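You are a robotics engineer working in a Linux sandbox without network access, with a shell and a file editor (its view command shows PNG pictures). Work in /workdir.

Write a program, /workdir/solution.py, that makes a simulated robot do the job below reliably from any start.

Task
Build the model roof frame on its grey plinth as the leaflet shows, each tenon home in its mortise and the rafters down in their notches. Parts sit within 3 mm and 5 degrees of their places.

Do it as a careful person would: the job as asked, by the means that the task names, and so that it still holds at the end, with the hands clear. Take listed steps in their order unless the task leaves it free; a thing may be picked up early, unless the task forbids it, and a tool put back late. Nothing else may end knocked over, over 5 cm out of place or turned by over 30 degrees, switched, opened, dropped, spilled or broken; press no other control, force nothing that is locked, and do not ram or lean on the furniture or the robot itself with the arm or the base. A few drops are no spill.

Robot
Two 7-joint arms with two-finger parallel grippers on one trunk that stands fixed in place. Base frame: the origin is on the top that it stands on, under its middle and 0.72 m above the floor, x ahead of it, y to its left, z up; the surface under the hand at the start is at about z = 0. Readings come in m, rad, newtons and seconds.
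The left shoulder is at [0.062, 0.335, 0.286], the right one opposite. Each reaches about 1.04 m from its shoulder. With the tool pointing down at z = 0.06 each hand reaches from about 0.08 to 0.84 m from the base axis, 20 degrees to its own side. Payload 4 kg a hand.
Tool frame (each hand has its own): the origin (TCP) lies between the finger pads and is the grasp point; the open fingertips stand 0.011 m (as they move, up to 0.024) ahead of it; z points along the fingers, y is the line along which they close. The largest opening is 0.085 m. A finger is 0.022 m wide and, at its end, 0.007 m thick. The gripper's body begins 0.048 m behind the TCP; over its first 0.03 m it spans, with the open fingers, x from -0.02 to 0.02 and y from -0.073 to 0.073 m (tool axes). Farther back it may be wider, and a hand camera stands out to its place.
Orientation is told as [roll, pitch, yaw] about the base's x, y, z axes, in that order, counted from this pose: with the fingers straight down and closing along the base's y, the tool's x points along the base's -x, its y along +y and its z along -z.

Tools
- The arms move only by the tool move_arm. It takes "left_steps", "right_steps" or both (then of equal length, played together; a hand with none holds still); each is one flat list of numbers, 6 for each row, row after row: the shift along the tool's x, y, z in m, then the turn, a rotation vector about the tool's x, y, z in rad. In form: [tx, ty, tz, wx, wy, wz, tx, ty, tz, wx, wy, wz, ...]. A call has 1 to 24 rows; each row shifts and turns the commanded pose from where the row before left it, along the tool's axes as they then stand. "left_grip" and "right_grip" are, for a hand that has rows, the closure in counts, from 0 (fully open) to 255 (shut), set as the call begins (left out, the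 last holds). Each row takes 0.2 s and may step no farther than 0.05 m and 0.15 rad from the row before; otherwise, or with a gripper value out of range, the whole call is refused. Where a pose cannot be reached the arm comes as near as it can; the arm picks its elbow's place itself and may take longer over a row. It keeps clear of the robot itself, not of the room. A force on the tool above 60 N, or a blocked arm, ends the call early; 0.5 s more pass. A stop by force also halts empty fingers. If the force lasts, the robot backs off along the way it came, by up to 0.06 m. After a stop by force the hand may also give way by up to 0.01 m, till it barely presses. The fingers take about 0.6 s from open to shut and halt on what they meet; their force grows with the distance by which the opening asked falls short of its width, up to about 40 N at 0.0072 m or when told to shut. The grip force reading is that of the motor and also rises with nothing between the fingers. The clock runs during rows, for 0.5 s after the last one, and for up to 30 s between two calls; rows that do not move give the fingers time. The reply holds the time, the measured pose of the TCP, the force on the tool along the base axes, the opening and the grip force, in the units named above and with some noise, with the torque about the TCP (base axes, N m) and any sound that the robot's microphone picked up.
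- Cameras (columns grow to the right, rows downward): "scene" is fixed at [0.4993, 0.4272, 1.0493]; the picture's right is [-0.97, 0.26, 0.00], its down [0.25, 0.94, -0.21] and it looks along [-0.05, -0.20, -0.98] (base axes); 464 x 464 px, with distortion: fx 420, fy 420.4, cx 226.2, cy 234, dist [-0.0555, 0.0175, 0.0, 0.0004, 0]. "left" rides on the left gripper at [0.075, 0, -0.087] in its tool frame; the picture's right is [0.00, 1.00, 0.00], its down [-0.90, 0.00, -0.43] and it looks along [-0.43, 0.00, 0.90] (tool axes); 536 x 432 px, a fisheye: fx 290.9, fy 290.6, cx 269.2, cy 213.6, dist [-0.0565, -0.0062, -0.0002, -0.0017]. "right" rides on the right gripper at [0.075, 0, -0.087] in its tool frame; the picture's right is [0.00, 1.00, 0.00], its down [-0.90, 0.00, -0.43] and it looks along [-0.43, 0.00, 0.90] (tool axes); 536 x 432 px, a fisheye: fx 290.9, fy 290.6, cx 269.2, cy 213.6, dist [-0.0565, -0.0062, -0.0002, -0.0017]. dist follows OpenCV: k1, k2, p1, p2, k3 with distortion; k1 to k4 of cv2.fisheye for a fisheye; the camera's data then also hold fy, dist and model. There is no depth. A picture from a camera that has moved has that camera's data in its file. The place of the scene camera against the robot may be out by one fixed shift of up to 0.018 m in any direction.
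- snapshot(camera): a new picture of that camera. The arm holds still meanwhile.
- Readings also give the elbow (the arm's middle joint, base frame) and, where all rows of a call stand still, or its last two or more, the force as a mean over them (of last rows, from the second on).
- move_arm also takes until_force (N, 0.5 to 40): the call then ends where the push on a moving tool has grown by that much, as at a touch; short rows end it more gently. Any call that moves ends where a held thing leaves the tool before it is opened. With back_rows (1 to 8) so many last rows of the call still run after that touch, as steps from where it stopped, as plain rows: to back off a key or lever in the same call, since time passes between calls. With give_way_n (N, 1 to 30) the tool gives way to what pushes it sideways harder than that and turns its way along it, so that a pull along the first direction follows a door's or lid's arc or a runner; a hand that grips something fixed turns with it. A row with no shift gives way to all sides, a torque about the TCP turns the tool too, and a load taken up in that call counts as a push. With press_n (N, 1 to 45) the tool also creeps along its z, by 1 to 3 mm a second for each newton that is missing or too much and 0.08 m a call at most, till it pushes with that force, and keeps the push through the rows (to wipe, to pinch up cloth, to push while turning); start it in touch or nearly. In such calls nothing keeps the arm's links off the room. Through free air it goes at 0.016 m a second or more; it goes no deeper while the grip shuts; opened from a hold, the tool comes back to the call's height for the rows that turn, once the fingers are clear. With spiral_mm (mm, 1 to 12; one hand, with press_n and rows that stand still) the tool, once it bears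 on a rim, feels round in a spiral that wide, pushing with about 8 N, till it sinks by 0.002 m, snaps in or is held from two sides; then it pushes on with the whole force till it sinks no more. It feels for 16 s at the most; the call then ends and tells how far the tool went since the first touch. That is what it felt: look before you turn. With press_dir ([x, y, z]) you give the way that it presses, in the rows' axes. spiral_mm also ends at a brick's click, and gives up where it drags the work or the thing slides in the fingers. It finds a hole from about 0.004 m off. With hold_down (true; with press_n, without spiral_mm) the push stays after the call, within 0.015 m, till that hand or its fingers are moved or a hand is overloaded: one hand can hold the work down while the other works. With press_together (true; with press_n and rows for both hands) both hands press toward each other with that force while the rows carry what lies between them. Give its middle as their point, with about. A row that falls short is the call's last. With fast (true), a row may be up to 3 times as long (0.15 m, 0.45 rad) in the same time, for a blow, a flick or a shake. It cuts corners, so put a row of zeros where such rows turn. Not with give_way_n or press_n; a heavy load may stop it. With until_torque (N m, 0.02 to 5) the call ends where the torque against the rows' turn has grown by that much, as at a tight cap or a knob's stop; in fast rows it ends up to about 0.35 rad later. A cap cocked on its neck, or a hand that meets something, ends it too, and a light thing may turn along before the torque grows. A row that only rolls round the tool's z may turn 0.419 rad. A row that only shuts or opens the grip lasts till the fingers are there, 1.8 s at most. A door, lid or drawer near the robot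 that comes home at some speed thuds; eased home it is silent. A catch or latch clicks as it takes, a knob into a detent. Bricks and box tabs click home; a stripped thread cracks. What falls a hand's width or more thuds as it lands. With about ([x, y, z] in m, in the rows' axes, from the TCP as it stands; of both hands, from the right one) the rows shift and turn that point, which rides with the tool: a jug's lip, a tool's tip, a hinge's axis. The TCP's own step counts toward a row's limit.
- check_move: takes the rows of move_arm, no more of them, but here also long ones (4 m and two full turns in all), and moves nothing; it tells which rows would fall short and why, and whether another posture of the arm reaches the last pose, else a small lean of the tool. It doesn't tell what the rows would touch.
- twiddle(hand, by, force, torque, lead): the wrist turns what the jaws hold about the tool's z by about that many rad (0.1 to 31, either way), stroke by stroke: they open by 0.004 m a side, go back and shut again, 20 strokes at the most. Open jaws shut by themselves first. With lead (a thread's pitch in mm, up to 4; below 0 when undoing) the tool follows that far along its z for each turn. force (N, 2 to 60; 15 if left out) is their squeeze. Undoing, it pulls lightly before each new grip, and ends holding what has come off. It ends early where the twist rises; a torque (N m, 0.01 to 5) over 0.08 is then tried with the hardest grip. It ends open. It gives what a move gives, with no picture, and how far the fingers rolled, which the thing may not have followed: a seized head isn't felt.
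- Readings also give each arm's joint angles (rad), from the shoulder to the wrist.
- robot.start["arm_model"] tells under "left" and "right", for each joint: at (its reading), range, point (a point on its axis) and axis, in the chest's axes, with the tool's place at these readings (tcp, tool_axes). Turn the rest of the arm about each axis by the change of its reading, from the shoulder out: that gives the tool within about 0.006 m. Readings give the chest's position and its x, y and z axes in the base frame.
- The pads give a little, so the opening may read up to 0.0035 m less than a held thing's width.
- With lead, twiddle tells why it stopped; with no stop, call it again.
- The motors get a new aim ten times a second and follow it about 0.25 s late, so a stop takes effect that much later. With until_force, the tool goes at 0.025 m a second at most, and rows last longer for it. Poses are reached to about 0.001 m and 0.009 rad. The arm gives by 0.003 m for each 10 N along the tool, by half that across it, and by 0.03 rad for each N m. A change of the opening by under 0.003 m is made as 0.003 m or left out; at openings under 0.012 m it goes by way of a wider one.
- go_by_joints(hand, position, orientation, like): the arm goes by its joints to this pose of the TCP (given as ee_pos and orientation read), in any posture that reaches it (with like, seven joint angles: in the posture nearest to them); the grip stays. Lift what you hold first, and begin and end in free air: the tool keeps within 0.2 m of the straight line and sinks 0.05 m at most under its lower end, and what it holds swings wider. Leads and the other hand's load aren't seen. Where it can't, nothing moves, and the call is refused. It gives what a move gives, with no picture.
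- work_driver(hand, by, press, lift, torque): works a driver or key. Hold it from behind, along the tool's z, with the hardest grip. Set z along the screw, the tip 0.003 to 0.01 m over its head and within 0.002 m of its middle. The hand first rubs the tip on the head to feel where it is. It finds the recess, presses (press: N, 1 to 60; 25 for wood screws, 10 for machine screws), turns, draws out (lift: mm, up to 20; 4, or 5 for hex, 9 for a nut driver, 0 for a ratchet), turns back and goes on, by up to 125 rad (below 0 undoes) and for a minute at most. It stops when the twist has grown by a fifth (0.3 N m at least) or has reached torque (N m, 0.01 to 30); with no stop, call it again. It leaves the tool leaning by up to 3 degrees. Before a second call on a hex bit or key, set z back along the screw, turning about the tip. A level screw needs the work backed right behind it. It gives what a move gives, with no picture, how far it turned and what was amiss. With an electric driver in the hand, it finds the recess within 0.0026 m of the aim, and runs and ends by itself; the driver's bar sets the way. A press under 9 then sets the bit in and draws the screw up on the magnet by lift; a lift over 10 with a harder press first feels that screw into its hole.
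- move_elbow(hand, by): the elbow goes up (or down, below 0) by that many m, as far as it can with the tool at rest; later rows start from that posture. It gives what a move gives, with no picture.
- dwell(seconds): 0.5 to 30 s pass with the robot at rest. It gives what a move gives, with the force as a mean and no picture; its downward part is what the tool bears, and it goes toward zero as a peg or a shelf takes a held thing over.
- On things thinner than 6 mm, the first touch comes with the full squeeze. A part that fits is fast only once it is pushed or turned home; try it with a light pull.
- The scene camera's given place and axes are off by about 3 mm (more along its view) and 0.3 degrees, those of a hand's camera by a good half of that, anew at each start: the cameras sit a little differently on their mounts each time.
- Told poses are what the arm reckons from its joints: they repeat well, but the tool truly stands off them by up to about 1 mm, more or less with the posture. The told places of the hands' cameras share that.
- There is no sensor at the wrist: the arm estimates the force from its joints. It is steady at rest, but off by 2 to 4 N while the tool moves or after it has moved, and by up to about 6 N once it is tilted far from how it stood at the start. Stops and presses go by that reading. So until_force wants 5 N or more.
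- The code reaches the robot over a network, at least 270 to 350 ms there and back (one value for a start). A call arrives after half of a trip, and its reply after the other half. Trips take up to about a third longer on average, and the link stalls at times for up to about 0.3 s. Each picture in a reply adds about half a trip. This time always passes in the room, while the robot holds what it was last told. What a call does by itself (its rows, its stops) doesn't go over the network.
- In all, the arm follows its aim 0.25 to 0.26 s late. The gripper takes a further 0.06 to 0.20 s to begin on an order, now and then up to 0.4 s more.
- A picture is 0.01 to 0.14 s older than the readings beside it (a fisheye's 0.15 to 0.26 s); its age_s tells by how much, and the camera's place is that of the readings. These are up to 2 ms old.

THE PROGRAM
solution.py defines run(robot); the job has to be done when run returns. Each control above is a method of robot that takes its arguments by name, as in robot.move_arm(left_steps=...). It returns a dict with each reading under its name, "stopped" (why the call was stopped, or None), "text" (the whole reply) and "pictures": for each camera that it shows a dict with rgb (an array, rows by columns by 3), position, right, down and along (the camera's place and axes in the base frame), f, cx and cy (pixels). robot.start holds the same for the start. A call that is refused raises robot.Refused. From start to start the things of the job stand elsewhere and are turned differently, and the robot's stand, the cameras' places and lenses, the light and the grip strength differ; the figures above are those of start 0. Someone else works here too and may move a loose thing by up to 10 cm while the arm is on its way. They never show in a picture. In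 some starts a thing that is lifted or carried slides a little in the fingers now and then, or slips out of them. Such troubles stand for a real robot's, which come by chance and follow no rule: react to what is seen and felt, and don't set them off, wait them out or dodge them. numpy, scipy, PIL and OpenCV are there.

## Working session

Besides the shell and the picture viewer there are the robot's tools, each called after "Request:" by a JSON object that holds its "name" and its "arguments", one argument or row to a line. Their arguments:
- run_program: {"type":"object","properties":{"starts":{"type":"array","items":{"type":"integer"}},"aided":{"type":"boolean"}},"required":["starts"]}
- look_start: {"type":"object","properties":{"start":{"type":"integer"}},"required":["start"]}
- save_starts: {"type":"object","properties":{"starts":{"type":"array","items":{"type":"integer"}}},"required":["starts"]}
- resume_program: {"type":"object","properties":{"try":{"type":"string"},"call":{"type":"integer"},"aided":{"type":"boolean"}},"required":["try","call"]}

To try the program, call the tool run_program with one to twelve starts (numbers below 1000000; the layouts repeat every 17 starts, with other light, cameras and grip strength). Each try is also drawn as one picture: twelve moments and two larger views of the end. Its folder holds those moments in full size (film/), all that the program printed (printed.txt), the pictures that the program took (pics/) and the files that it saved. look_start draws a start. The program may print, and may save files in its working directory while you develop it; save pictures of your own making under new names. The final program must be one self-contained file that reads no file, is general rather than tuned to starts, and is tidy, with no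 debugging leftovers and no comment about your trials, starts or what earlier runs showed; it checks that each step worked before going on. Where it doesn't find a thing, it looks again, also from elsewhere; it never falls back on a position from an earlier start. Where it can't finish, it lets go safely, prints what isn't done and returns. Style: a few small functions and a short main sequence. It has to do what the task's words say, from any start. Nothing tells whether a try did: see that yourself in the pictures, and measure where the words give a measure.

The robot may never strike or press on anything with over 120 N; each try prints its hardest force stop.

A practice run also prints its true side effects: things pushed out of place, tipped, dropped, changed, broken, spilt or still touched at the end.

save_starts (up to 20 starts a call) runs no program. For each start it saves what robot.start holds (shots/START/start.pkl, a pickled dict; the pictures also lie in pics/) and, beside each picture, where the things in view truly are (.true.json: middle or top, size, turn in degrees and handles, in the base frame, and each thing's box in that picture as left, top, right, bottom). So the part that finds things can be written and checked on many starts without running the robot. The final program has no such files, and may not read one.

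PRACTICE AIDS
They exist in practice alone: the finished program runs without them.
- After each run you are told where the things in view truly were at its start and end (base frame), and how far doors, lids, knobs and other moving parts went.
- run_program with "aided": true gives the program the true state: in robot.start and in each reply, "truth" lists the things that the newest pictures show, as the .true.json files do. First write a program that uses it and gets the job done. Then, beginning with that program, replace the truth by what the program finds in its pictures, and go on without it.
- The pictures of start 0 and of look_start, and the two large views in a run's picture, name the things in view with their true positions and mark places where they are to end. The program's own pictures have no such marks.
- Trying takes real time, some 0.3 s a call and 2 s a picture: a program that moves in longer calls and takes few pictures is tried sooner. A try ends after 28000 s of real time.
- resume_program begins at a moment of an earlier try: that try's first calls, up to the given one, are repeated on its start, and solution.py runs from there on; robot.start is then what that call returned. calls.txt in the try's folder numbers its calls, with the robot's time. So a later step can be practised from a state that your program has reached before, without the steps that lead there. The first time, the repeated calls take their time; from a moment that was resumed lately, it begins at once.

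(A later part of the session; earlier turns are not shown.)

Request:
{"name": "run_program", "arguments": {
  "starts": [53,43,44,63],
  "aided": true
}}

```text
start 53: the program ran to its end; ended at 954 s after 479 calls; force stops 0; side effects: none; picture: runs/024_start53/film.png
truly, at the start (base frame, m): model plinth middle [0.516, 0.192, 0.02], turned 178.0 degrees; long model post middle [0.315, 0.3, 0.067], turned 178.0 degrees; long model post middle [0.267, 0.301, 0.067], turned 178.0 degrees; long model post middle [0.219, 0.303, 0.067], turned 178.0 degrees; long model post middle [0.316, 0.348, 0.067], turned 178.0 degrees; model tie beam middle [0.611, 0.327, 0.017], turned -92.0 degrees; short model post middle [0.268, 0.349, 0.048], turned 178.0 degrees; model tie beam middle [0.429, 0.332, 0.017], turned -92.0 degrees; short model post middle [0.22, 0.351, 0.048], turned 178.0 degrees; notched model beam middle [0.703, 0.16, 0.017], turned -104.0 degrees; notched model beam middle [0.77, 0.209, 0.017], turned -92.0 degrees; notched model beam middle [0.818, 0.208, 0.017], turned -92.0 degrees; model rafter pair middle [0.334, 0.17, 0.067], turned 178.0 degrees; model rafter pair middle [0.288, 0.172, 0.067], turned 178.0 degrees; model rafter pair middle [0.242, 0.173, 0.067], turned 178.0 degrees; model rafter pair middle [0.196, 0.175, 0.067], turned 178.0 degrees
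truly, at the end (base frame, m): model plinth middle [0.517, 0.192, 0.02], turned 178.0 degrees; long model post middle [0.604, 0.245, 0.076], turned 178.0 degrees; long model post middle [0.434, 0.25, 0.076], turned 178.0 degrees; long model post middle [0.43, 0.14, 0.076], turned 178.0 degrees; long model post middle [0.6, 0.135, 0.076], turned 88.0 degrees; model tie beam middle [0.432, 0.195, 0.109], turned 178.0 degrees; short model post middle [0.432, 0.195, 0.143], turned -2.0 degrees; model tie beam middle [0.602, 0.19, 0.109], turned 178.0 degrees; short model post middle [0.602, 0.19, 0.143], turned -92.0 degrees; notched model beam middle [0.516, 0.137, 0.125], turned -2.0 degrees; notched model beam middle [0.518, 0.247, 0.125], turned -2.0 degrees; notched model beam middle [0.517, 0.192, 0.177], turned -2.0 degrees; model rafter pair middle [0.629, 0.189, 0.151], turned 179.0 degrees; model rafter pair middle [0.557, 0.191, 0.151], turned 179.0 degrees; model rafter pair middle [0.478, 0.194, 0.151], turned 179.0 degrees; model rafter pair middle [0.406, 0.196, 0.151], turned 179.0 degrees
drops {8: 12, 6: 13, 13: 5}
Trouble: emulated slip at [0.621, 0.1655, 0.1954]
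Trouble: emulated slip at [0.4225, 0.2775, 0.2397]
Trouble: emulated slip at [0.2413, 0.1718, 0.1925]
The frame is built.
real 2078 cpu 289 calls 479 pics 175

start 43: the program ran to its end; ended at 1995 s after 621 calls; force stops 0; side effects: none; picture: runs/024_start43/film.png
truly, at the start (base frame, m): model plinth middle [0.567, 0.173, 0.02], turned 176.0 degrees; long model post middle [0.37, 0.288, 0.067], turned 176.0 degrees; long model post middle [0.322, 0.292, 0.067], turned 176.0 degrees; long model post middle [0.274, 0.295, 0.067], turned 176.0 degrees; long model post middle [0.373, 0.336, 0.067], turned 176.0 degrees; model tie beam middle [0.666, 0.303, 0.017], turned -94.0 degrees; short model post middle [0.325, 0.34, 0.048], turned 176.0 degrees; model tie beam middle [0.485, 0.316, 0.017], turned -94.0 degrees; short model post middle [0.277, 0.343, 0.048], turned 176.0 degrees; notched model beam middle [0.773, 0.183, 0.017], turned -94.0 degrees; notched model beam middle [0.821, 0.18, 0.017], turned -94.0 degrees; notched model beam middle [0.869, 0.176, 0.017], turned -94.0 degrees; model rafter pair middle [0.383, 0.158, 0.067], turned 176.0 degrees; model rafter pair middle [0.337, 0.161, 0.067], turned 176.0 degrees; model rafter pair middle [0.291, 0.165, 0.067], turned 176.0 degrees; model rafter pair middle [0.246, 0.168, 0.067], turned 176.0 degrees
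truly, at the end (base frame, m): model plinth middle [0.567, 0.173, 0.02], turned 176.0 degrees; long model post middle [0.655, 0.221, 0.076], turned -4.0 degrees; long model post middle [0.648, 0.112, 0.076], turned -94.0 degrees; long model post middle [0.486, 0.234, 0.076], turned 176.0 degrees; long model post middle [0.722, 0.169, 0.018], turned 175.0 degrees; model tie beam middle [0.666, 0.303, 0.017], turned -94.0 degrees; short model post middle [0.325, 0.34, 0.048], turned 176.0 degrees; model tie beam middle [0.485, 0.316, 0.017], turned -94.0 degrees; short model post middle [0.277, 0.343, 0.048], turned 176.0 degrees; notched model beam middle [0.65, 0.272, 0.017], turned -5.0 degrees; notched model beam middle [0.821, 0.18, 0.017], turned -94.0 degrees; notched model beam middle [0.869, 0.176, 0.017], turned -94.0 degrees; model rafter pair middle [0.383, 0.158, 0.067], turned 176.0 degrees; model rafter pair middle [0.337, 0.161, 0.067], turned 176.0 degrees; model rafter pair middle [0.292, 0.165, 0.067], turned 176.0 degrees; model rafter pair middle [0.246, 0.168, 0.067], turned 176.0 degrees
drops {1: 16, 5: 12, 13: 12}
Trouble: emulated slip at [0.6474, 0.1124, 0.1299]
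Trouble: stopped in row 3 (left hand): the held thing left the tool; the commanded pose is now the measured one
Not done: long post, tie beam, tie beam, notched beam, notched beam, short post, short post, notched beam, rafter pair, rafter pair, rafter pair, rafter pair
real 3756 cpu 1313 calls 621 pics 166

start 44: the program ran to its end; ended at 885 s after 439 calls; force stops 0; side effects: none; picture: runs/024_start44/film.png
truly, at the start (base frame, m): model plinth middle [0.493, 0.184, 0.02], turned 178.0 degrees; long model post middle [0.291, 0.29, 0.067], turned 178.0 degrees; long model post middle [0.243, 0.292, 0.067], turned 178.0 degrees; long model post middle [0.195, 0.293, 0.067], turned 178.0 degrees; long model post middle [0.293, 0.338, 0.067], turned 178.0 degrees; model tie beam middle [0.577, 0.311, 0.017], turned 86.0 degrees; short model post middle [0.245, 0.34, 0.048], turned 178.0 degrees; model tie beam middle [0.405, 0.323, 0.017], turned -92.0 degrees; short model post middle [0.197, 0.341, 0.048], turned 178.0 degrees; notched model beam middle [0.699, 0.203, 0.017], turned -92.0 degrees; notched model beam middle [0.747, 0.201, 0.017], turned -92.0 degrees; notched model beam middle [0.827, 0.128, 0.017], turned -79.0 degrees; model rafter pair middle [0.311, 0.161, 0.067], turned 178.0 degrees; model rafter pair middle [0.265, 0.162, 0.067], turned 178.0 degrees; model rafter pair middle [0.219, 0.163, 0.067], turned 178.0 degrees; model rafter pair middle [0.173, 0.165, 0.067], turned 178.0 degrees
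truly, at the end (base frame, m): model plinth middle [0.494, 0.183, 0.02], turned 178.0 degrees; long model post middle [0.58, 0.236, 0.076], turned 178.0 degrees; long model post middle [0.41, 0.241, 0.076], turned 178.0 degrees; long model post middle [0.407, 0.131, 0.076], turned 88.0 degrees; long model post middle [0.577, 0.126, 0.076], turned 178.0 degrees; model tie beam middle [0.409, 0.186, 0.109], turned -2.0 degrees; short model post middle [0.579, 0.181, 0.143], turned 89.0 degrees; model tie beam middle [0.579, 0.181, 0.109], turned 178.0 degrees; short model post middle [0.409, 0.186, 0.143], turned 178.0 degrees; notched model beam middle [0.492, 0.128, 0.125], turned -2.0 degrees; notched model beam middle [0.496, 0.238, 0.125], turned -2.0 degrees; notched model beam middle [0.494, 0.183, 0.177], turned -2.0 degrees; model rafter pair middle [0.606, 0.18, 0.151], turned -2.0 degrees; model rafter pair middle [0.534, 0.183, 0.151], turned 178.0 degrees; model rafter pair middle [0.454, 0.185, 0.151], turned 178.0 degrees; model rafter pair middle [0.383, 0.187, 0.151], turned -2.0 degrees
drops {2: 16, 10: 7, 13: 6}
Trouble: emulated slip at [0.416, 0.2403, 0.1165]
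Trouble: emulated slip at [0.7954, 0.1724, 0.0657]
Trouble: emulated slip at [0.2168, 0.1628, 0.2305]
The frame is built.
real 1971 cpu 269 calls 439 pics 164

start 63: the program ran to its end; ended at 1224 s after 561 calls; force stops 0; side effects: none; picture: runs/024_start63/film.png
truly, at the start (base frame, m): model plinth middle [0.479, 0.179, 0.02], turned -180.0 degrees; long model post middle [0.274, 0.28, 0.067], turned -180.0 degrees; long model post middle [0.226, 0.28, 0.067], turned -180.0 degrees; long model post middle [0.178, 0.279, 0.067], turned -180.0 degrees; long model post middle [0.274, 0.328, 0.067], turned -180.0 degrees; model tie beam middle [0.587, 0.373, 0.009], turned -94.0 degrees; short model post middle [0.226, 0.328, 0.048], turned -180.0 degrees; model tie beam middle [0.373, 0.379, 0.009], turned 93.0 degrees; short model post middle [0.178, 0.327, 0.048], turned -180.0 degrees; notched model beam middle [0.684, 0.205, 0.017], turned -90.0 degrees; notched model beam middle [0.904, 0.193, 0.008], turned -71.0 degrees; notched model beam middle [0.78, 0.205, 0.017], turned -90.0 degrees; model rafter pair middle [0.297, 0.151, 0.067], turned -180.0 degrees; model rafter pair middle [0.251, 0.151, 0.067], turned -180.0 degrees; model rafter pair middle [0.205, 0.15, 0.067], turned -180.0 degrees; model rafter pair middle [0.159, 0.15, 0.067], turned -180.0 degrees
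truly, at the end (base frame, m): model plinth middle [0.48, 0.179, 0.02], turned -180.0 degrees; long model post middle [0.565, 0.234, 0.076], turned -180.0 degrees; long model post middle [0.395, 0.234, 0.076], turned -180.0 degrees; long model post middle [0.395, 0.124, 0.076], turned 180.0 degrees; long model post middle [0.566, 0.124, 0.076], turned -180.0 degrees; model tie beam middle [0.396, 0.179, 0.109], turned 0.0 degrees; short model post middle [0.396, 0.179, 0.143], turned 90.0 degrees; model tie beam middle [0.566, 0.179, 0.109], turned 0.0 degrees; short model post middle [0.566, 0.179, 0.143], turned 90.0 degrees; notched model beam middle [0.481, 0.124, 0.125], turned 0.0 degrees; notched model beam middle [0.481, 0.179, 0.177], turned 0.0 degrees; notched model beam middle [0.481, 0.234, 0.125], turned 180.0 degrees; model rafter pair middle [0.593, 0.179, 0.151], turned 0.0 degrees; model rafter pair middle [0.521, 0.179, 0.151], turned 180.0 degrees; model rafter pair middle [0.441, 0.179, 0.151], turned 180.0 degrees; model rafter pair middle [0.369, 0.18, 0.151], turned 180.0 degrees
drops {8: 4, 10: 16, 13: 4}
Trouble: stopped in row 9 (left hand): the held thing left the tool; the commanded pose is now the measured one
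Trouble: emulated slip at [0.2347, 0.3275, 0.1022]
Trouble: the short post is not where it was seen
Trouble: emulated slip at [0.7237, 0.2122, 0.0446]
Trouble: the rafter pair is not seated
Trouble: emulated slip at [0.204, 0.1494, 0.1552]
The frame is built.
real 2616 cpu 519 calls 561 pics 203
```

```bash
cd /workdir; grep -E 'pick|Trouble|!!|destination' runs/024_start43/debug.txt | cut -c1-130 | sed -n '4,34p'; grep -B9 -A2 'not seated' runs/024_start63/debug.txt | cut -c1-190
```

```text
  destination 0.0 [647.3 112.2  76.5] [-0.   0.  -4.1] hold [ 0.4  0.2 30.5] [ 0.7  0.5 90. ]
Trouble: emulated slip at [0.6474, 0.1124, 0.1299]
  destination 82.9 [727.1 238.5  37. ] [-65.   -0.   -4.5] hold [ 0.   0.2 30.5] [ 0.   0.1 90. ]
  pick [320.8 292.   67.2] [ -0.6  -0.6 -95.3] cost 0.0 [ 0.   0.  30.5] [  0.  -0. -90.] 18 12
  !! 95 254.8 ['left hand out of reach, approached as far as the arm can: row 1'] [ -21.  101. -146.   14.   82.  106.   97.] 0.02
  destination 0.0 [647.1 112.1  76.2] [-0.2  0.  -4.1] hold [-0.1  0.4 30.9] [ -0.2  -0.1 -89.9]
  pick [272.8 295.3  67.1] [ 0.2  0.5 -2.2] cost 2.0 [ 3.1 -0.  30.2] [  0. -10. 180.] 18 12
  destination 0.0 [485.5 234.   76. ] [-0.2  0.  -4.1] hold [ 3.5  0.2 29.7] [  0.3 -10.4 179.9]
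  pick [727.7 245.8  18. ] [-90.    0.   -4.5] cost 14.0 [ -0.  -15.4  30.9] [  0. -40.  90.] 18 12
  destination 45.7 [723.8 196.6  18. ] [-90.   -0.   -4.5] hold [ -0.  -16.   31.7] [  0. -40.  90.]
  pick [772.7 183.4  16.7] [ 0.7  0.1 85.9] cost 13.0 [-0.  -6.1 22.9] [ 0. 15. 90.] 67 5.5
  destination 47.2 [569.8 279.   17. ] [  0.    0.  175.5] hold [ 0.1 -6.5 23.8] [ 0.1 15.5 90. ]
  pick [569.8 279.   17. ] [  0.    0.  175.5] cost 17.0 [-0.  -1.  23.8] [  0. -35.  90.] 67 5.5
  destination 43.8 [569.8 279.   17. ] [  0.    0.  175.5] hold [ 0.2 -0.9 24.1] [  0.1 -34.9  89.9]
  pick [569.8 279.   17. ] [  0.    0.  175.5] cost 17.0 [-0.  -1.  23.8] [  0. -35.  90.] 67 5.5
  destination 44.2 [569.8 279.   17. ] [  0.    0.  175.5] hold [ 0.2 -1.5 23.8] [  0.2 -34.9  90. ]
  pick [569.8 279.   17. ] [  0.    0.  175.5] cost 17.0 [-0.  -1.  23.8] [  0. -35.  90.] 67 5.5
  destination 43.9 [569.8 279.   17. ] [  0.    0.  175.5] hold [ 0.2 -1.5 23.3] [  0.1 -35.   90. ]
  pick [569.8 279.   17. ] [  0.    0.  175.5] cost 17.0 [-0.  -1.  23.8] [  0. -35.  90.] 67 5.5
  destination 44.1 [569.8 279.   17. ] [  0.    0.  175.5] hold [ 0.2 -1.4 24.5] [ -0.1 -34.3  89.9]
  pick [569.8 279.   17. ] [  0.    0.  175.5] cost 17.0 [-0.  -1.  23.8] [  0. -35.  90.] 67 5.5
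  destination 43.6 [569.8 279.   17. ] [  0.    0.  175.5] hold [ 0.1 -1.1 23.3] [ -0.3 -34.4  90.1]
  pick [569.8 279.   17. ] [  0.    0.  175.5] cost 17.0 [-0.  -1.  23.8] [  0. -35.  90.] 67 5.5
  destination 43.4 [569.8 279.   17. ] [  0.    0.  175.5] hold [ 0.2 -1.4 23.9] [  0.2 -34.7  90. ]
  pick [569.8 279.   17. ] [  0.    0.  175.5] cost 17.0 [-0.  -1.  23.8] [  0. -35.  90.] 67 5.5
  destination 43.2 [569.8 279.   17. ] [  0.    0.  175.5] hold [ 0.1 -1.2 24. ] [ -0.2 -34.7  90.2]
  pick [569.8 279.   17. ] [  0.    0.  175.5] cost 17.0 [-0.  -1.  23.8] [  0. -35.  90.] 67 5.5
  destination 43.3 [569.8 279.   17. ] [  0.    0.  175.5] hold [ 0.1 -1.3 23.2] [ -0.  -35.   90.2]
  pick [569.8 279.   17. ] [  0.    0.  175.5] cost 17.0 [-0.  -1.  23.8] [  0. -35.  90.] 67 5.5
  destination 43.6 [569.8 279.   17. ] [  0.    0.  175.5] hold [ 0.2 -1.6 23.4] [  0.2 -35.5  90. ]
  pick [569.8 279.   17. ] [  0.    0.  175.5] cost 17.0 [-0.  -1.  23.8] [  0. -35.  90.] 67 5.5
    feel 421 [0.81 0.71 0.46 0.81] [-0.32 -0.04  0.32 -0.03  1.09  0.02]
    421 [ 0.02 -1.05 -3.67 -0.38 -1.32 -5.14 -0.09  0.32 -4.41] F [-1.6  2.5 -0.8] err [ 0.17 -0.1   0.15] view [ 0.21 -0.05 -0.06] 0.77
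    feel 423 [0.81 0.56 0.66 0.81] [ 0.02 -0.04  0.97 -0.02  0.23 -0.  ]
    423 [-0.14 -0.79 -3.92  0.1  -1.05 -4.98  0.08  0.38 -4.45] F [-0.9  1.7  1.5] err [-0.16  0.36 -1.7 ] view [ 0.31 -0.49  0.02] 0.74
    feel 425 [0.83 0.82 0.69 0.82] [-0.25  0.    1.13 -0.01  0.53  0.  ]
    425 [ 0.14 -1.25 -2.51  0.48 -1.51 -3.75  0.01  0.01 -3.13] F [-0.7  0.9  5.2] err [-1.14  0.35 -3.36] view [ 0.52 -1.01 -0.26] 0.75
    feel 427 [0.76 0.7  0.66 0.7 ] [-5.65 -0.   -8.33  0.02 -1.3   0.02]
    427 [  1.91   5.25 -13.49   2.19   4.97 -11.31   2.     4.89 -12.41] F [-1.   0.3  5.2] err [-1.4   1.03 -4.47] view [ 0.64 -0.01 -0.3 ] 0.50
  seated rafter pair 0.39 [-3.91  2.48 -6.46 -1.11  0.88  0.91]
Trouble: the rafter pair is not seated
STEP 11 rafter pair call 430 clock 928.7 real 2111
  seated rafter pair 0.25 [ 0.16  0.06 -0.2  -0.05  0.03 -0.16]
```

```bash
cd /workdir && wc -l src/* && cat mk.sh && cat src/a_head.py src/b_shapes.py
```

```text
   66 src/a_head.py
  139 src/b_shapes.py
  180 src/c_vision.py
  112 src/d_arm.py
  356 src/e_find.py
  161 src/f_plan.py
  435 src/g_job.py
   32 src/h_main.py
 1481 total
#!/bin/bash
# mk.sh dev "troubles=1,resume=('009_start0',105),until=6,recover=1" | mk.sh final
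cd /workdir
if [ "$1" = final ]; then cat src/*.py | grep -v '# dbg$' | sed 's/^     \([a-z]\)/    \1/' > solution.py
else cat src/*.py devhook.py | sed "s/^#CFG/CFG.update($2)/" > solution.py; fi
python -m py_compile solution.py && wc -l solution.py
"""Builds the model roof frame. Lengths are in mm, poses are 4x4 matrices in the base frame."""
import contextlib
import functools
import itertools

import cv2
import numpy as np
from scipy.spatial import cKDTree
from scipy.spatial.transform import Rotation

X, Y, Z = np.eye(3)
RANDOM = np.random.default_rng(0)


# ---------------------------------------------------------------- poses

def shift(x=0., y=0., z=0.):
    T = np.eye(4)
    T[:3, 3] = x, y, z
    return T


def twist(d):
    """Pose from a shift and a rotation vector."""
    T = shift(*d[:3])
    T[:3, :3] = cv2.Rodrigues(np.array(d[3:], float))[0]
    return T


def turn(axis, degrees):
    return twist(np.r_[0, 0, 0, np.radians(degrees) * np.asarray(axis)])


def batch(rotations, shifts):
    poses = np.tile(np.eye(4), (len(shifts), 1, 1))
    poses[:, :3, :3], poses[:, :3, 3] = rotations.as_matrix(), shifts
    return poses


def inv(T):
    return np.linalg.inv(T)


def gap(A, B):
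    """Shift and rotation vector that lead from pose A to pose B, in A's axes."""
    D = inv(A) @ B
    return np.r_[D[:3, 3], Rotation.from_matrix(D[:3, :3]).as_rotvec()]


def apply(T, points):
    return np.asarray(points, float) @ T[:3, :3].T + T[:3, 3]


def norm(v):
    return np.linalg.norm(v, axis=-1)


def heading(T):
    return np.degrees(np.arctan2(T[1, 0], T[0, 0]))


def spread(mm, degrees):
    """Uncertainty of a pose along and about its own axes."""
    return np.r_[np.broadcast_to(mm, 3), np.radians(np.broadcast_to(degrees, 3))]


# ---------------------------------------------------------------- shapes of the parts

MORTISE = 10.8


def box(centre, size, pitch=0.):
    return shift(*centre) @ turn(Y, pitch), np.array(size, float) / 2


def wire(boxes, step=9.):
    """Points along the edges of the boxes."""
    points = []
    for (frame, half), axis in itertools.product(boxes, range(3)):
        ticks = [np.linspace(-h, h, 2 + int(2 * h / step) * (i == axis)) for i, h in enumerate(half)]
        points.append(apply(frame, np.stack(np.meshgrid(*ticks), -1).reshape(-1, 3)))
    return np.unique(np.vstack(points), axis=0)


def prism(outline, width):
    """Edges (start, end, normals of both faces, concave) of an anticlockwise x-z outline drawn out along y."""
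    corners = [np.array([x, 0., z]) for x, z in outline]
    sides = [b - a for a, b in zip(corners, corners[1:] + corners[:1])]
    normals = [np.array([s[2], 0, -s[0]]) / norm(s) for s in sides]
    edges = []
    for i, (a, side, normal) in enumerate(zip(corners, sides, normals)):
        half = Y * width / 2
        edges += [(a + s * half, a + side + s * half, normal, s * Y, False) for s in (-1, 1)]
        edges.append((a - half, a + half, normal, normals[i - 1], side @ normals[i - 1] > 0))
    return edges


def slab(length, width, bottom, top):
    return prism([(-length / 2, bottom), (length / 2, bottom), (length / 2, top), (-length / 2, top)], width)


def rims(centres, z, up):
    ring = np.array([(-1, -1, 0), (1, -1, 0), (1, 1, 0), (-1, 1, 0), (-1, -1, 0)]) * MORTISE / 2
    return [(a + (x, y, z), b + (x, y, z), up * Z, up * Z, False)
            for x, y in centres for a, b in zip(ring, ring[1:])]


class Shape:
    """Points along a part's edges, to be matched with pictures, and the boxes that fill it."""

    def __init__(self, name, edges, boxes):
        self.name, self.boxes = name, boxes
        self.corners = np.insert(wire(boxes, 999), 3, 1, axis=1)
        self.core = np.vstack([apply(frame, np.outer(np.linspace(-.8, .8, 2 + int(half.max() / 8)),
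                                                     half * (np.arange(3) == half.argmax()))) for frame, half in boxes])
        rows = []
        for number, (a, b, n1, n2, concave) in enumerate(edges):
            length = norm(b - a)
            count = int(np.clip(length / 3, 1, 6 + length / 7))
            for s in (np.arange(count) + .5) / count:
                rows.append(np.r_[a + s * (b - a), (b - a) / length, n1, n2, concave, number, length])
        rows = np.array(rows)
        self.points, self.tangents, self.n1, self.n2 = np.split(rows[:, :12], 4, axis=1)
        self.concave, self.edge, self.length = rows[:, 12] > 0, rows[:, 13], rows[:, 14]
        self.low, self.high = self.points.min(0), self.points.max(0)


def post_shape(name, foot, body, head):
    levels = np.cumsum([0, foot, body, head]) - (foot + body + head) / 2
    pieces = list(zip((10, 18, 10), levels, levels[1:]))
    edges = [e for w, a, b in pieces for e in slab(w, w, a, b)
             if w == 18 or not (e[0][2] == e[1][2] and e[0][2] in levels[1:3])]
    return Shape(name, edges, [box((0, 0, (a + b) / 2), (w, w, b - a)) for w, a, b in pieces])


def tie_shape():
    edges = slab(150, 18, -8, 8) + rims([(-55, 0), (0, 0), (55, 0)], 8, 1) + rims([(-55, 0), (55, 0)], -8, -1)
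    return Shape('tie beam', edges, [box((0, 0, 0), (150, 18, 16))])


def purlin_shape(notch=13.2, floor=2.):
    cuts = [x + s * notch / 2 for x in NOTCHES for s in (-1, 1)]
    top = [(x, z) for i, x in enumerate(cuts) for z in ((floor, 8) if i % 2 else (8, floor))]
    edges = prism([(-128, 8), (-128, -8), (128, -8), (128, 8)] + top[::-1], 18)
    edges += rims([(-85, 0), (85, 0)], 8, 1) + rims([(-85, 0), (85, 0)], -8, -1)
    ends = np.reshape([-128] + cuts + [128], (-1, 2))
    lands = [box(((a + b) / 2, 0, 0), (b - a, 18, 16)) for a, b in ends]
    return Shape('notched beam', edges, [box((0, 0, (floor - 8) / 2), (256, 18, floor + 8))] + lands)


def rafter_shape():
    half = [(9.8, 28.4), (9.8, 23), (56, -23.5), (65.3, -23.5), (65.3, -32.6), (84.2, -51.6), (84.2, -55.6),
            (88, -55.6), (88, -31.9)]
    outline = half + [(0, 56)] + [(-x, z) for x, z in half[::-1]]
    legs = [box((s * 41, 0, 3.4), (108, 11.7, 16.4), s * 45) for s in (-1, 1)]
    legs += [box((s * 85, 0, -42), (5.6, 11, 20)) for s in (-1, 1)]
    return Shape('rafter pair', prism(outline, 11.7), legs + [box((0, 0, 42), (19, 11.7, 19), 45)])


NOTCHES = (-112, -40, 40, 112)
SOCKETS = [(x, y) for x in (-85, 85) for y in (-55, 55)]
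PLINTH = Shape('plinth', slab(256, 168, -22, 0) + rims(SOCKETS, 0, 1), [box((0, 0, -11), (256, 168, 22))])
LONG = post_shape('long post', 10, 70, 31)
SHORT = post_shape('short post', 12, 52, 12)
TIE, PURLIN, RAFTER = tie_shape(), purlin_shape(), rafter_shape()
POSTS, BEAMS = (LONG, SHORT), (TIE, PURLIN)


def fingertip(opening):
    """How far the fingertips stand ahead of the TCP; they swing back as they open."""
    return np.sqrt(57.5 ** 2 - (opening / 2 - 5.5) ** 2) - 33


def hand_boxes(opening):
    """The camera, then the gripper, in the tool's frame."""
    tip, inner = fingertip(opening), opening / 2
    boxes = [box((83, 0, -100), (40, 44, 40)), box((-42, 0, -103), (28, 40, 46)),
             box((0, 0, -74), (40, 134 + opening / 5, 46)), box((0, 0, -200), (84, 84, 215))]
    for s in (-1, 1):
        boxes += [box((0, s * (inner + 3.8), tip - 19), (22, 7.6, 38)),
                  box((0, s * (inner + 7.3), tip - 25), (18, 14.6, 38)),
                  box((0, s * (inner + 12), tip - 50), (34, 26, 20)),
                  box((0, s * (inner + 50) / 2, tip - 69), (38, 50 - inner + opening / 2, 20))]
    return boxes


def placed(T, boxes):
    return [(T @ frame, half) for frame, half in boxes]


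def hidden(points, eye, boxes):
    """Which points lie behind or inside any of the boxes, seen from the eye."""
    out = np.zeros(len(points), bool)
    for frame, half in boxes:
        start = (points - frame[:3, 3]) @ frame[:3, :3]
        ray = (eye - frame[:3, 3]) @ frame[:3, :3] - start + 1e-9
        a, b = (-half - start) / ray, (half - start) / ray
        out |= np.maximum(np.minimum(a, b).max(1), 0) < np.minimum(np.maximum(a, b).min(1), 1)
    return out


def grown(boxes, by):
    return [(frame, half + by) for frame, half in boxes]
```

```bash
cd /workdir && cat src/f_plan.py
```

```text
# ---------------------------------------------------------------- the leaflet

class Step:
    """A part's place on the plinth, its joints (mouth, step that carries it) and how deep they go."""

    def __init__(self, shape, pose, depth, joints):
        self.shape, self.pose, self.depth = shape, pose, depth
        self.mouths, self.carriers = np.array([j[0] for j in joints], float), [j[1] for j in joints]


def leaflet():
    posts = {(x, y): Step(LONG, shift(x, y, 45.5), 10, [((x, y, 0), None)]) for x, y in SOCKETS[::-1]}
    ties = {x: Step(TIE, shift(x, 0, 78) @ turn(Z, 90), 31, [((x, y, 101), posts[x, y]) for y in (-55, 55)])
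            for x in (85, -85)}
    plates = {y: Step(PURLIN, shift(0, y, 94), 15, [((x, y, 101), posts[x, y]) for x in (-85, 85)]) for y in (-55, 55)}
    kings = {x: Step(SHORT, shift(x, 0, 112), 12, [((x, 0, 86), ties[x])]) for x in (85, -85)}
    ridge = Step(PURLIN, shift(0, 0, 146), 12, [((x, 0, 150), kings[x]) for x in (-85, 85)])
    rafters = [Step(RAFTER, shift(x, 0, 119.5) @ turn(Z, 90), 6,
                    [((x, -55, 102), plates[-55]), ((x, 55, 102), plates[55]), ((x, 0, 154), ridge)])
               for x in NOTCHES[::-1]]
    return [*posts.values(), *ties.values(), *plates.values(), *kings.values(), ridge, *rafters]


def equals(shape, T):
    """The poses in which the shape fills the same space."""
    return [T @ turn(Z, yaw) @ turn(X, flip) for yaw in range(0, 360, 90 if shape in POSTS else 180)
            for flip in (0, 180)[:1 + (shape is SHORT)]]


def nearest_equal(shape, T, like):
    return min(equals(shape, T), key=lambda pose: norm(gap(pose, like)[3:]))


def misfit(part, T):
    """How far a part is from a pose, in mm and in degrees."""
    error = gap(nearest_equal(part.shape, T, part.T), part.T)
    return norm(error[:3]), np.degrees(norm(error[3:]))


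def aligned(T, points, wanted, exact):
    """The pose T moved so that its points come near the wanted ones, and the exact ones onto them."""
    R = np.eye(4)
    R[:3, :3] = Rotation.align_vectors(*(np.vstack([p - p.mean(0), 5 * np.eye(3)]) for p in (wanted, points)))[0].as_matrix()
    return shift(*(wanted - apply(R, points))[exact].mean(0)) @ R @ T


# ---------------------------------------------------------------- grasps and free space

TIP = 24.


def grasp(point, yaw, tilt, depth=0.):
    """The tool's pose with its fingertips so far past a point."""
    return shift(*point) @ turn(Z, yaw) @ turn(Y, 180 + tilt) @ shift(0, 0, depth - TIP)


def post_grasps(part):
    """Across the body, best below the upper shoulder and in line with the post."""
    frame, half = part.shape.boxes[1]
    for along, yaw, tilt, depth in itertools.product((1, 0, -1), range(0, 360, 90), range(-180, 180, 10), (6, 0, -3)):
        hold = frame @ grasp((0, 0, along * (half[2] - 12)), yaw, tilt, depth)
        yield abs(tilt) / 5 + 6 - depth + 5 * (1 - along), hold, hold, 18


def rafter_grasps(part):
    """By the faces at the apex, or else by the edges of a leg."""
    for yaw, tilt in itertools.product((0, 180), range(-50, 51, 10)):
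        yield abs(tilt) / 5, *[grasp((0, 0, 39), yaw, tilt)] * 2, 12
    for (leg, _), side, along, yaw, tilt in itertools.product(RAFTER.boxes[:2], (-90, 90), (-16, 0, 16), (0, 180), range(-50, 51, 10)):
        hold = leg @ turn(X, side) @ grasp((along, 0, 11 * abs(np.sin(np.radians(tilt))) - 4), yaw, tilt)
        yield 25 + abs(tilt) / 10 + along * leg[0, 3] / 200, hold, hold, 16.4


def beam_grasps(part):
    """Across the upper face. A beam that lies far off turns into fingers that lean or stand askew, or has notches."""
    face = max(range(0, 360, 90), key=lambda roll: (part.T @ turn(X, roll))[2, 2])
    wide, tall = (8, 9) if face % 180 else (9, 8)
    turns = [(lean, 0) for lean in range(-24, 25, 3)] + [(0, skew) for skew in (-45, -30, 30, 45)]
    for (lean, skew), catch in itertools.product(turns, (13, 10, 7.5, 5.5)):
        sin, cos = abs(np.sin(np.radians(lean))), np.cos(np.radians(lean))
        width = 2 * (wide * cos + tall * sin) / np.cos(np.radians(skew)) + 22 * abs(np.tan(np.radians(skew)))
        upright, leaning = turn(X, face), turn(X, face + lean)
        for along, yaw, tilt in itertools.product(np.linspace(-.75, .75, 7) / (1 + abs(skew) / 90), (0, 180), range(-45, 46, 15)):
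            point = along * part.shape.high[0], 0, tall * cos - wide * sin - catch + 11 * abs(np.sin(np.radians(tilt)))
            cost = abs(lean) + abs(skew) + abs(tilt) / 4 + 10 * abs(along) + (abs(catch - 5.5 - abs(tilt) / 15) if face else 90 / catch - 7)
            yield cost, leaning @ grasp(point, yaw + skew, tilt), upright @ grasp(point, yaw, tilt), width
    for yaw, tilt in itertools.product((90, 270) * (part.shape is PURLIN), [*range(-55, -10, 5), *range(15, 60, 5)]):
        in_notches = grasp((0, 0, 3.2), yaw, tilt, TIP - fingertip(66)) @ shift(11 * np.sign(tilt), 0, 0)
        yield 10 + abs(tilt) / 5, in_notches, in_notches, 67


def grasps(part):
    """Cost, the tool's pose on the part before and after the fingers shut, and the width between them."""
    return (post_grasps if part.shape in POSTS else beam_grasps if part.shape in BEAMS else rafter_grasps)(part)


def is_firm(shape, hold):
    """Whether a grasp is good enough to fit the part with."""
    x, y, z = apply(hold, (0, 0, TIP))
    square = abs(hold[1, 1]) > .998
    return shape in POSTS or square and (shape is RAFTER or abs(x) < 40 and z < 1 and hold[2, 2] < -.94)


def lays(part):
    """Cost and pose for letting a part go on the mat. From a slant it falls onto its nearest face."""
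    if part.shape in POSTS:
        return [(50, turn(Y, 90)), (90, turn(Y, 65)), (150, np.eye(4))]
    if part.shape is RAFTER:
        return [(50, np.eye(4)), (100, turn(X, 90))]
    up = -part.T[2] if part.held else part.T[2]
    lying = 90 * round(np.arctan2(abs(up[1]), up[2]) / (np.pi / 2))
    return [(12, turn(X, lying - 50)), (100, turn(X, lying))] if lying else [(50, np.eye(4))]


def fallen(shape, T):
    """The pose T after the part has tipped about its lowest edge onto its nearest face."""
    points = apply(T, shape.points)
    edge = points[points[:, 2].argmin()]
    up = max([*T[:3, :3].T, *-T[:3, :3].T], key=lambda axis: axis[2])
    tip = twist(np.r_[edge, Rotation.align_vectors(Z, up)[0].as_rotvec()])
    return resting(shape, tip @ shift(*-edge) @ T, edge[2])


class Body:
    """Boxes and their edges, for measuring gaps."""

    def __init__(self, boxes, ground=()):
        self.solids, self.boxes, self.points = boxes, boxes + list(ground), wire(boxes)

    def gap_to(self, other, T):
        """Least distance to another body at the pose T."""
        seen = apply(inv(T), self.points)
        near = ((seen > other.points.min(0) - 30) & (seen < other.points.max(0) + 30)).all(1)
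        return min(distance(apply(T, other.points), self.boxes).min(), distance(seen[near], other.boxes).min(initial=30))


@functools.cache
def body_of_hand(opening):
    return Body(hand_boxes(opening))


def holder_boxes(part):
    """The pieces of rack or stand under an upright post or rafter pair."""
    bars = [box((x, 0, 12), (28, 47, 25)) for x in (-79, 79)]
    pieces = [box((0, 0, 6), (49, 49, 12))] * (part.shape in POSTS) + bars * (part.shape is RAFTER)
    return placed(shift(*part.T[:2, 3], 9) @ turn(Z, heading(part.T)), pieces) * bool(abs(part.T[2, 2]) > .9)


def cheapest(options, surcharge):
    """Total cost and the option (cost, ...) for which it is about the least; (inf, None) if none will do."""
    best, patience = (np.inf, None), 12
    for option in sorted(options, key=lambda option: option[0]):
        if option[0] >= best[0] or patience == 0:
            break
        total = option[0] + surcharge(*option[1:])
        patience -= total < np.inf
        if total < best[0]:
            best = total, option
    return best
```

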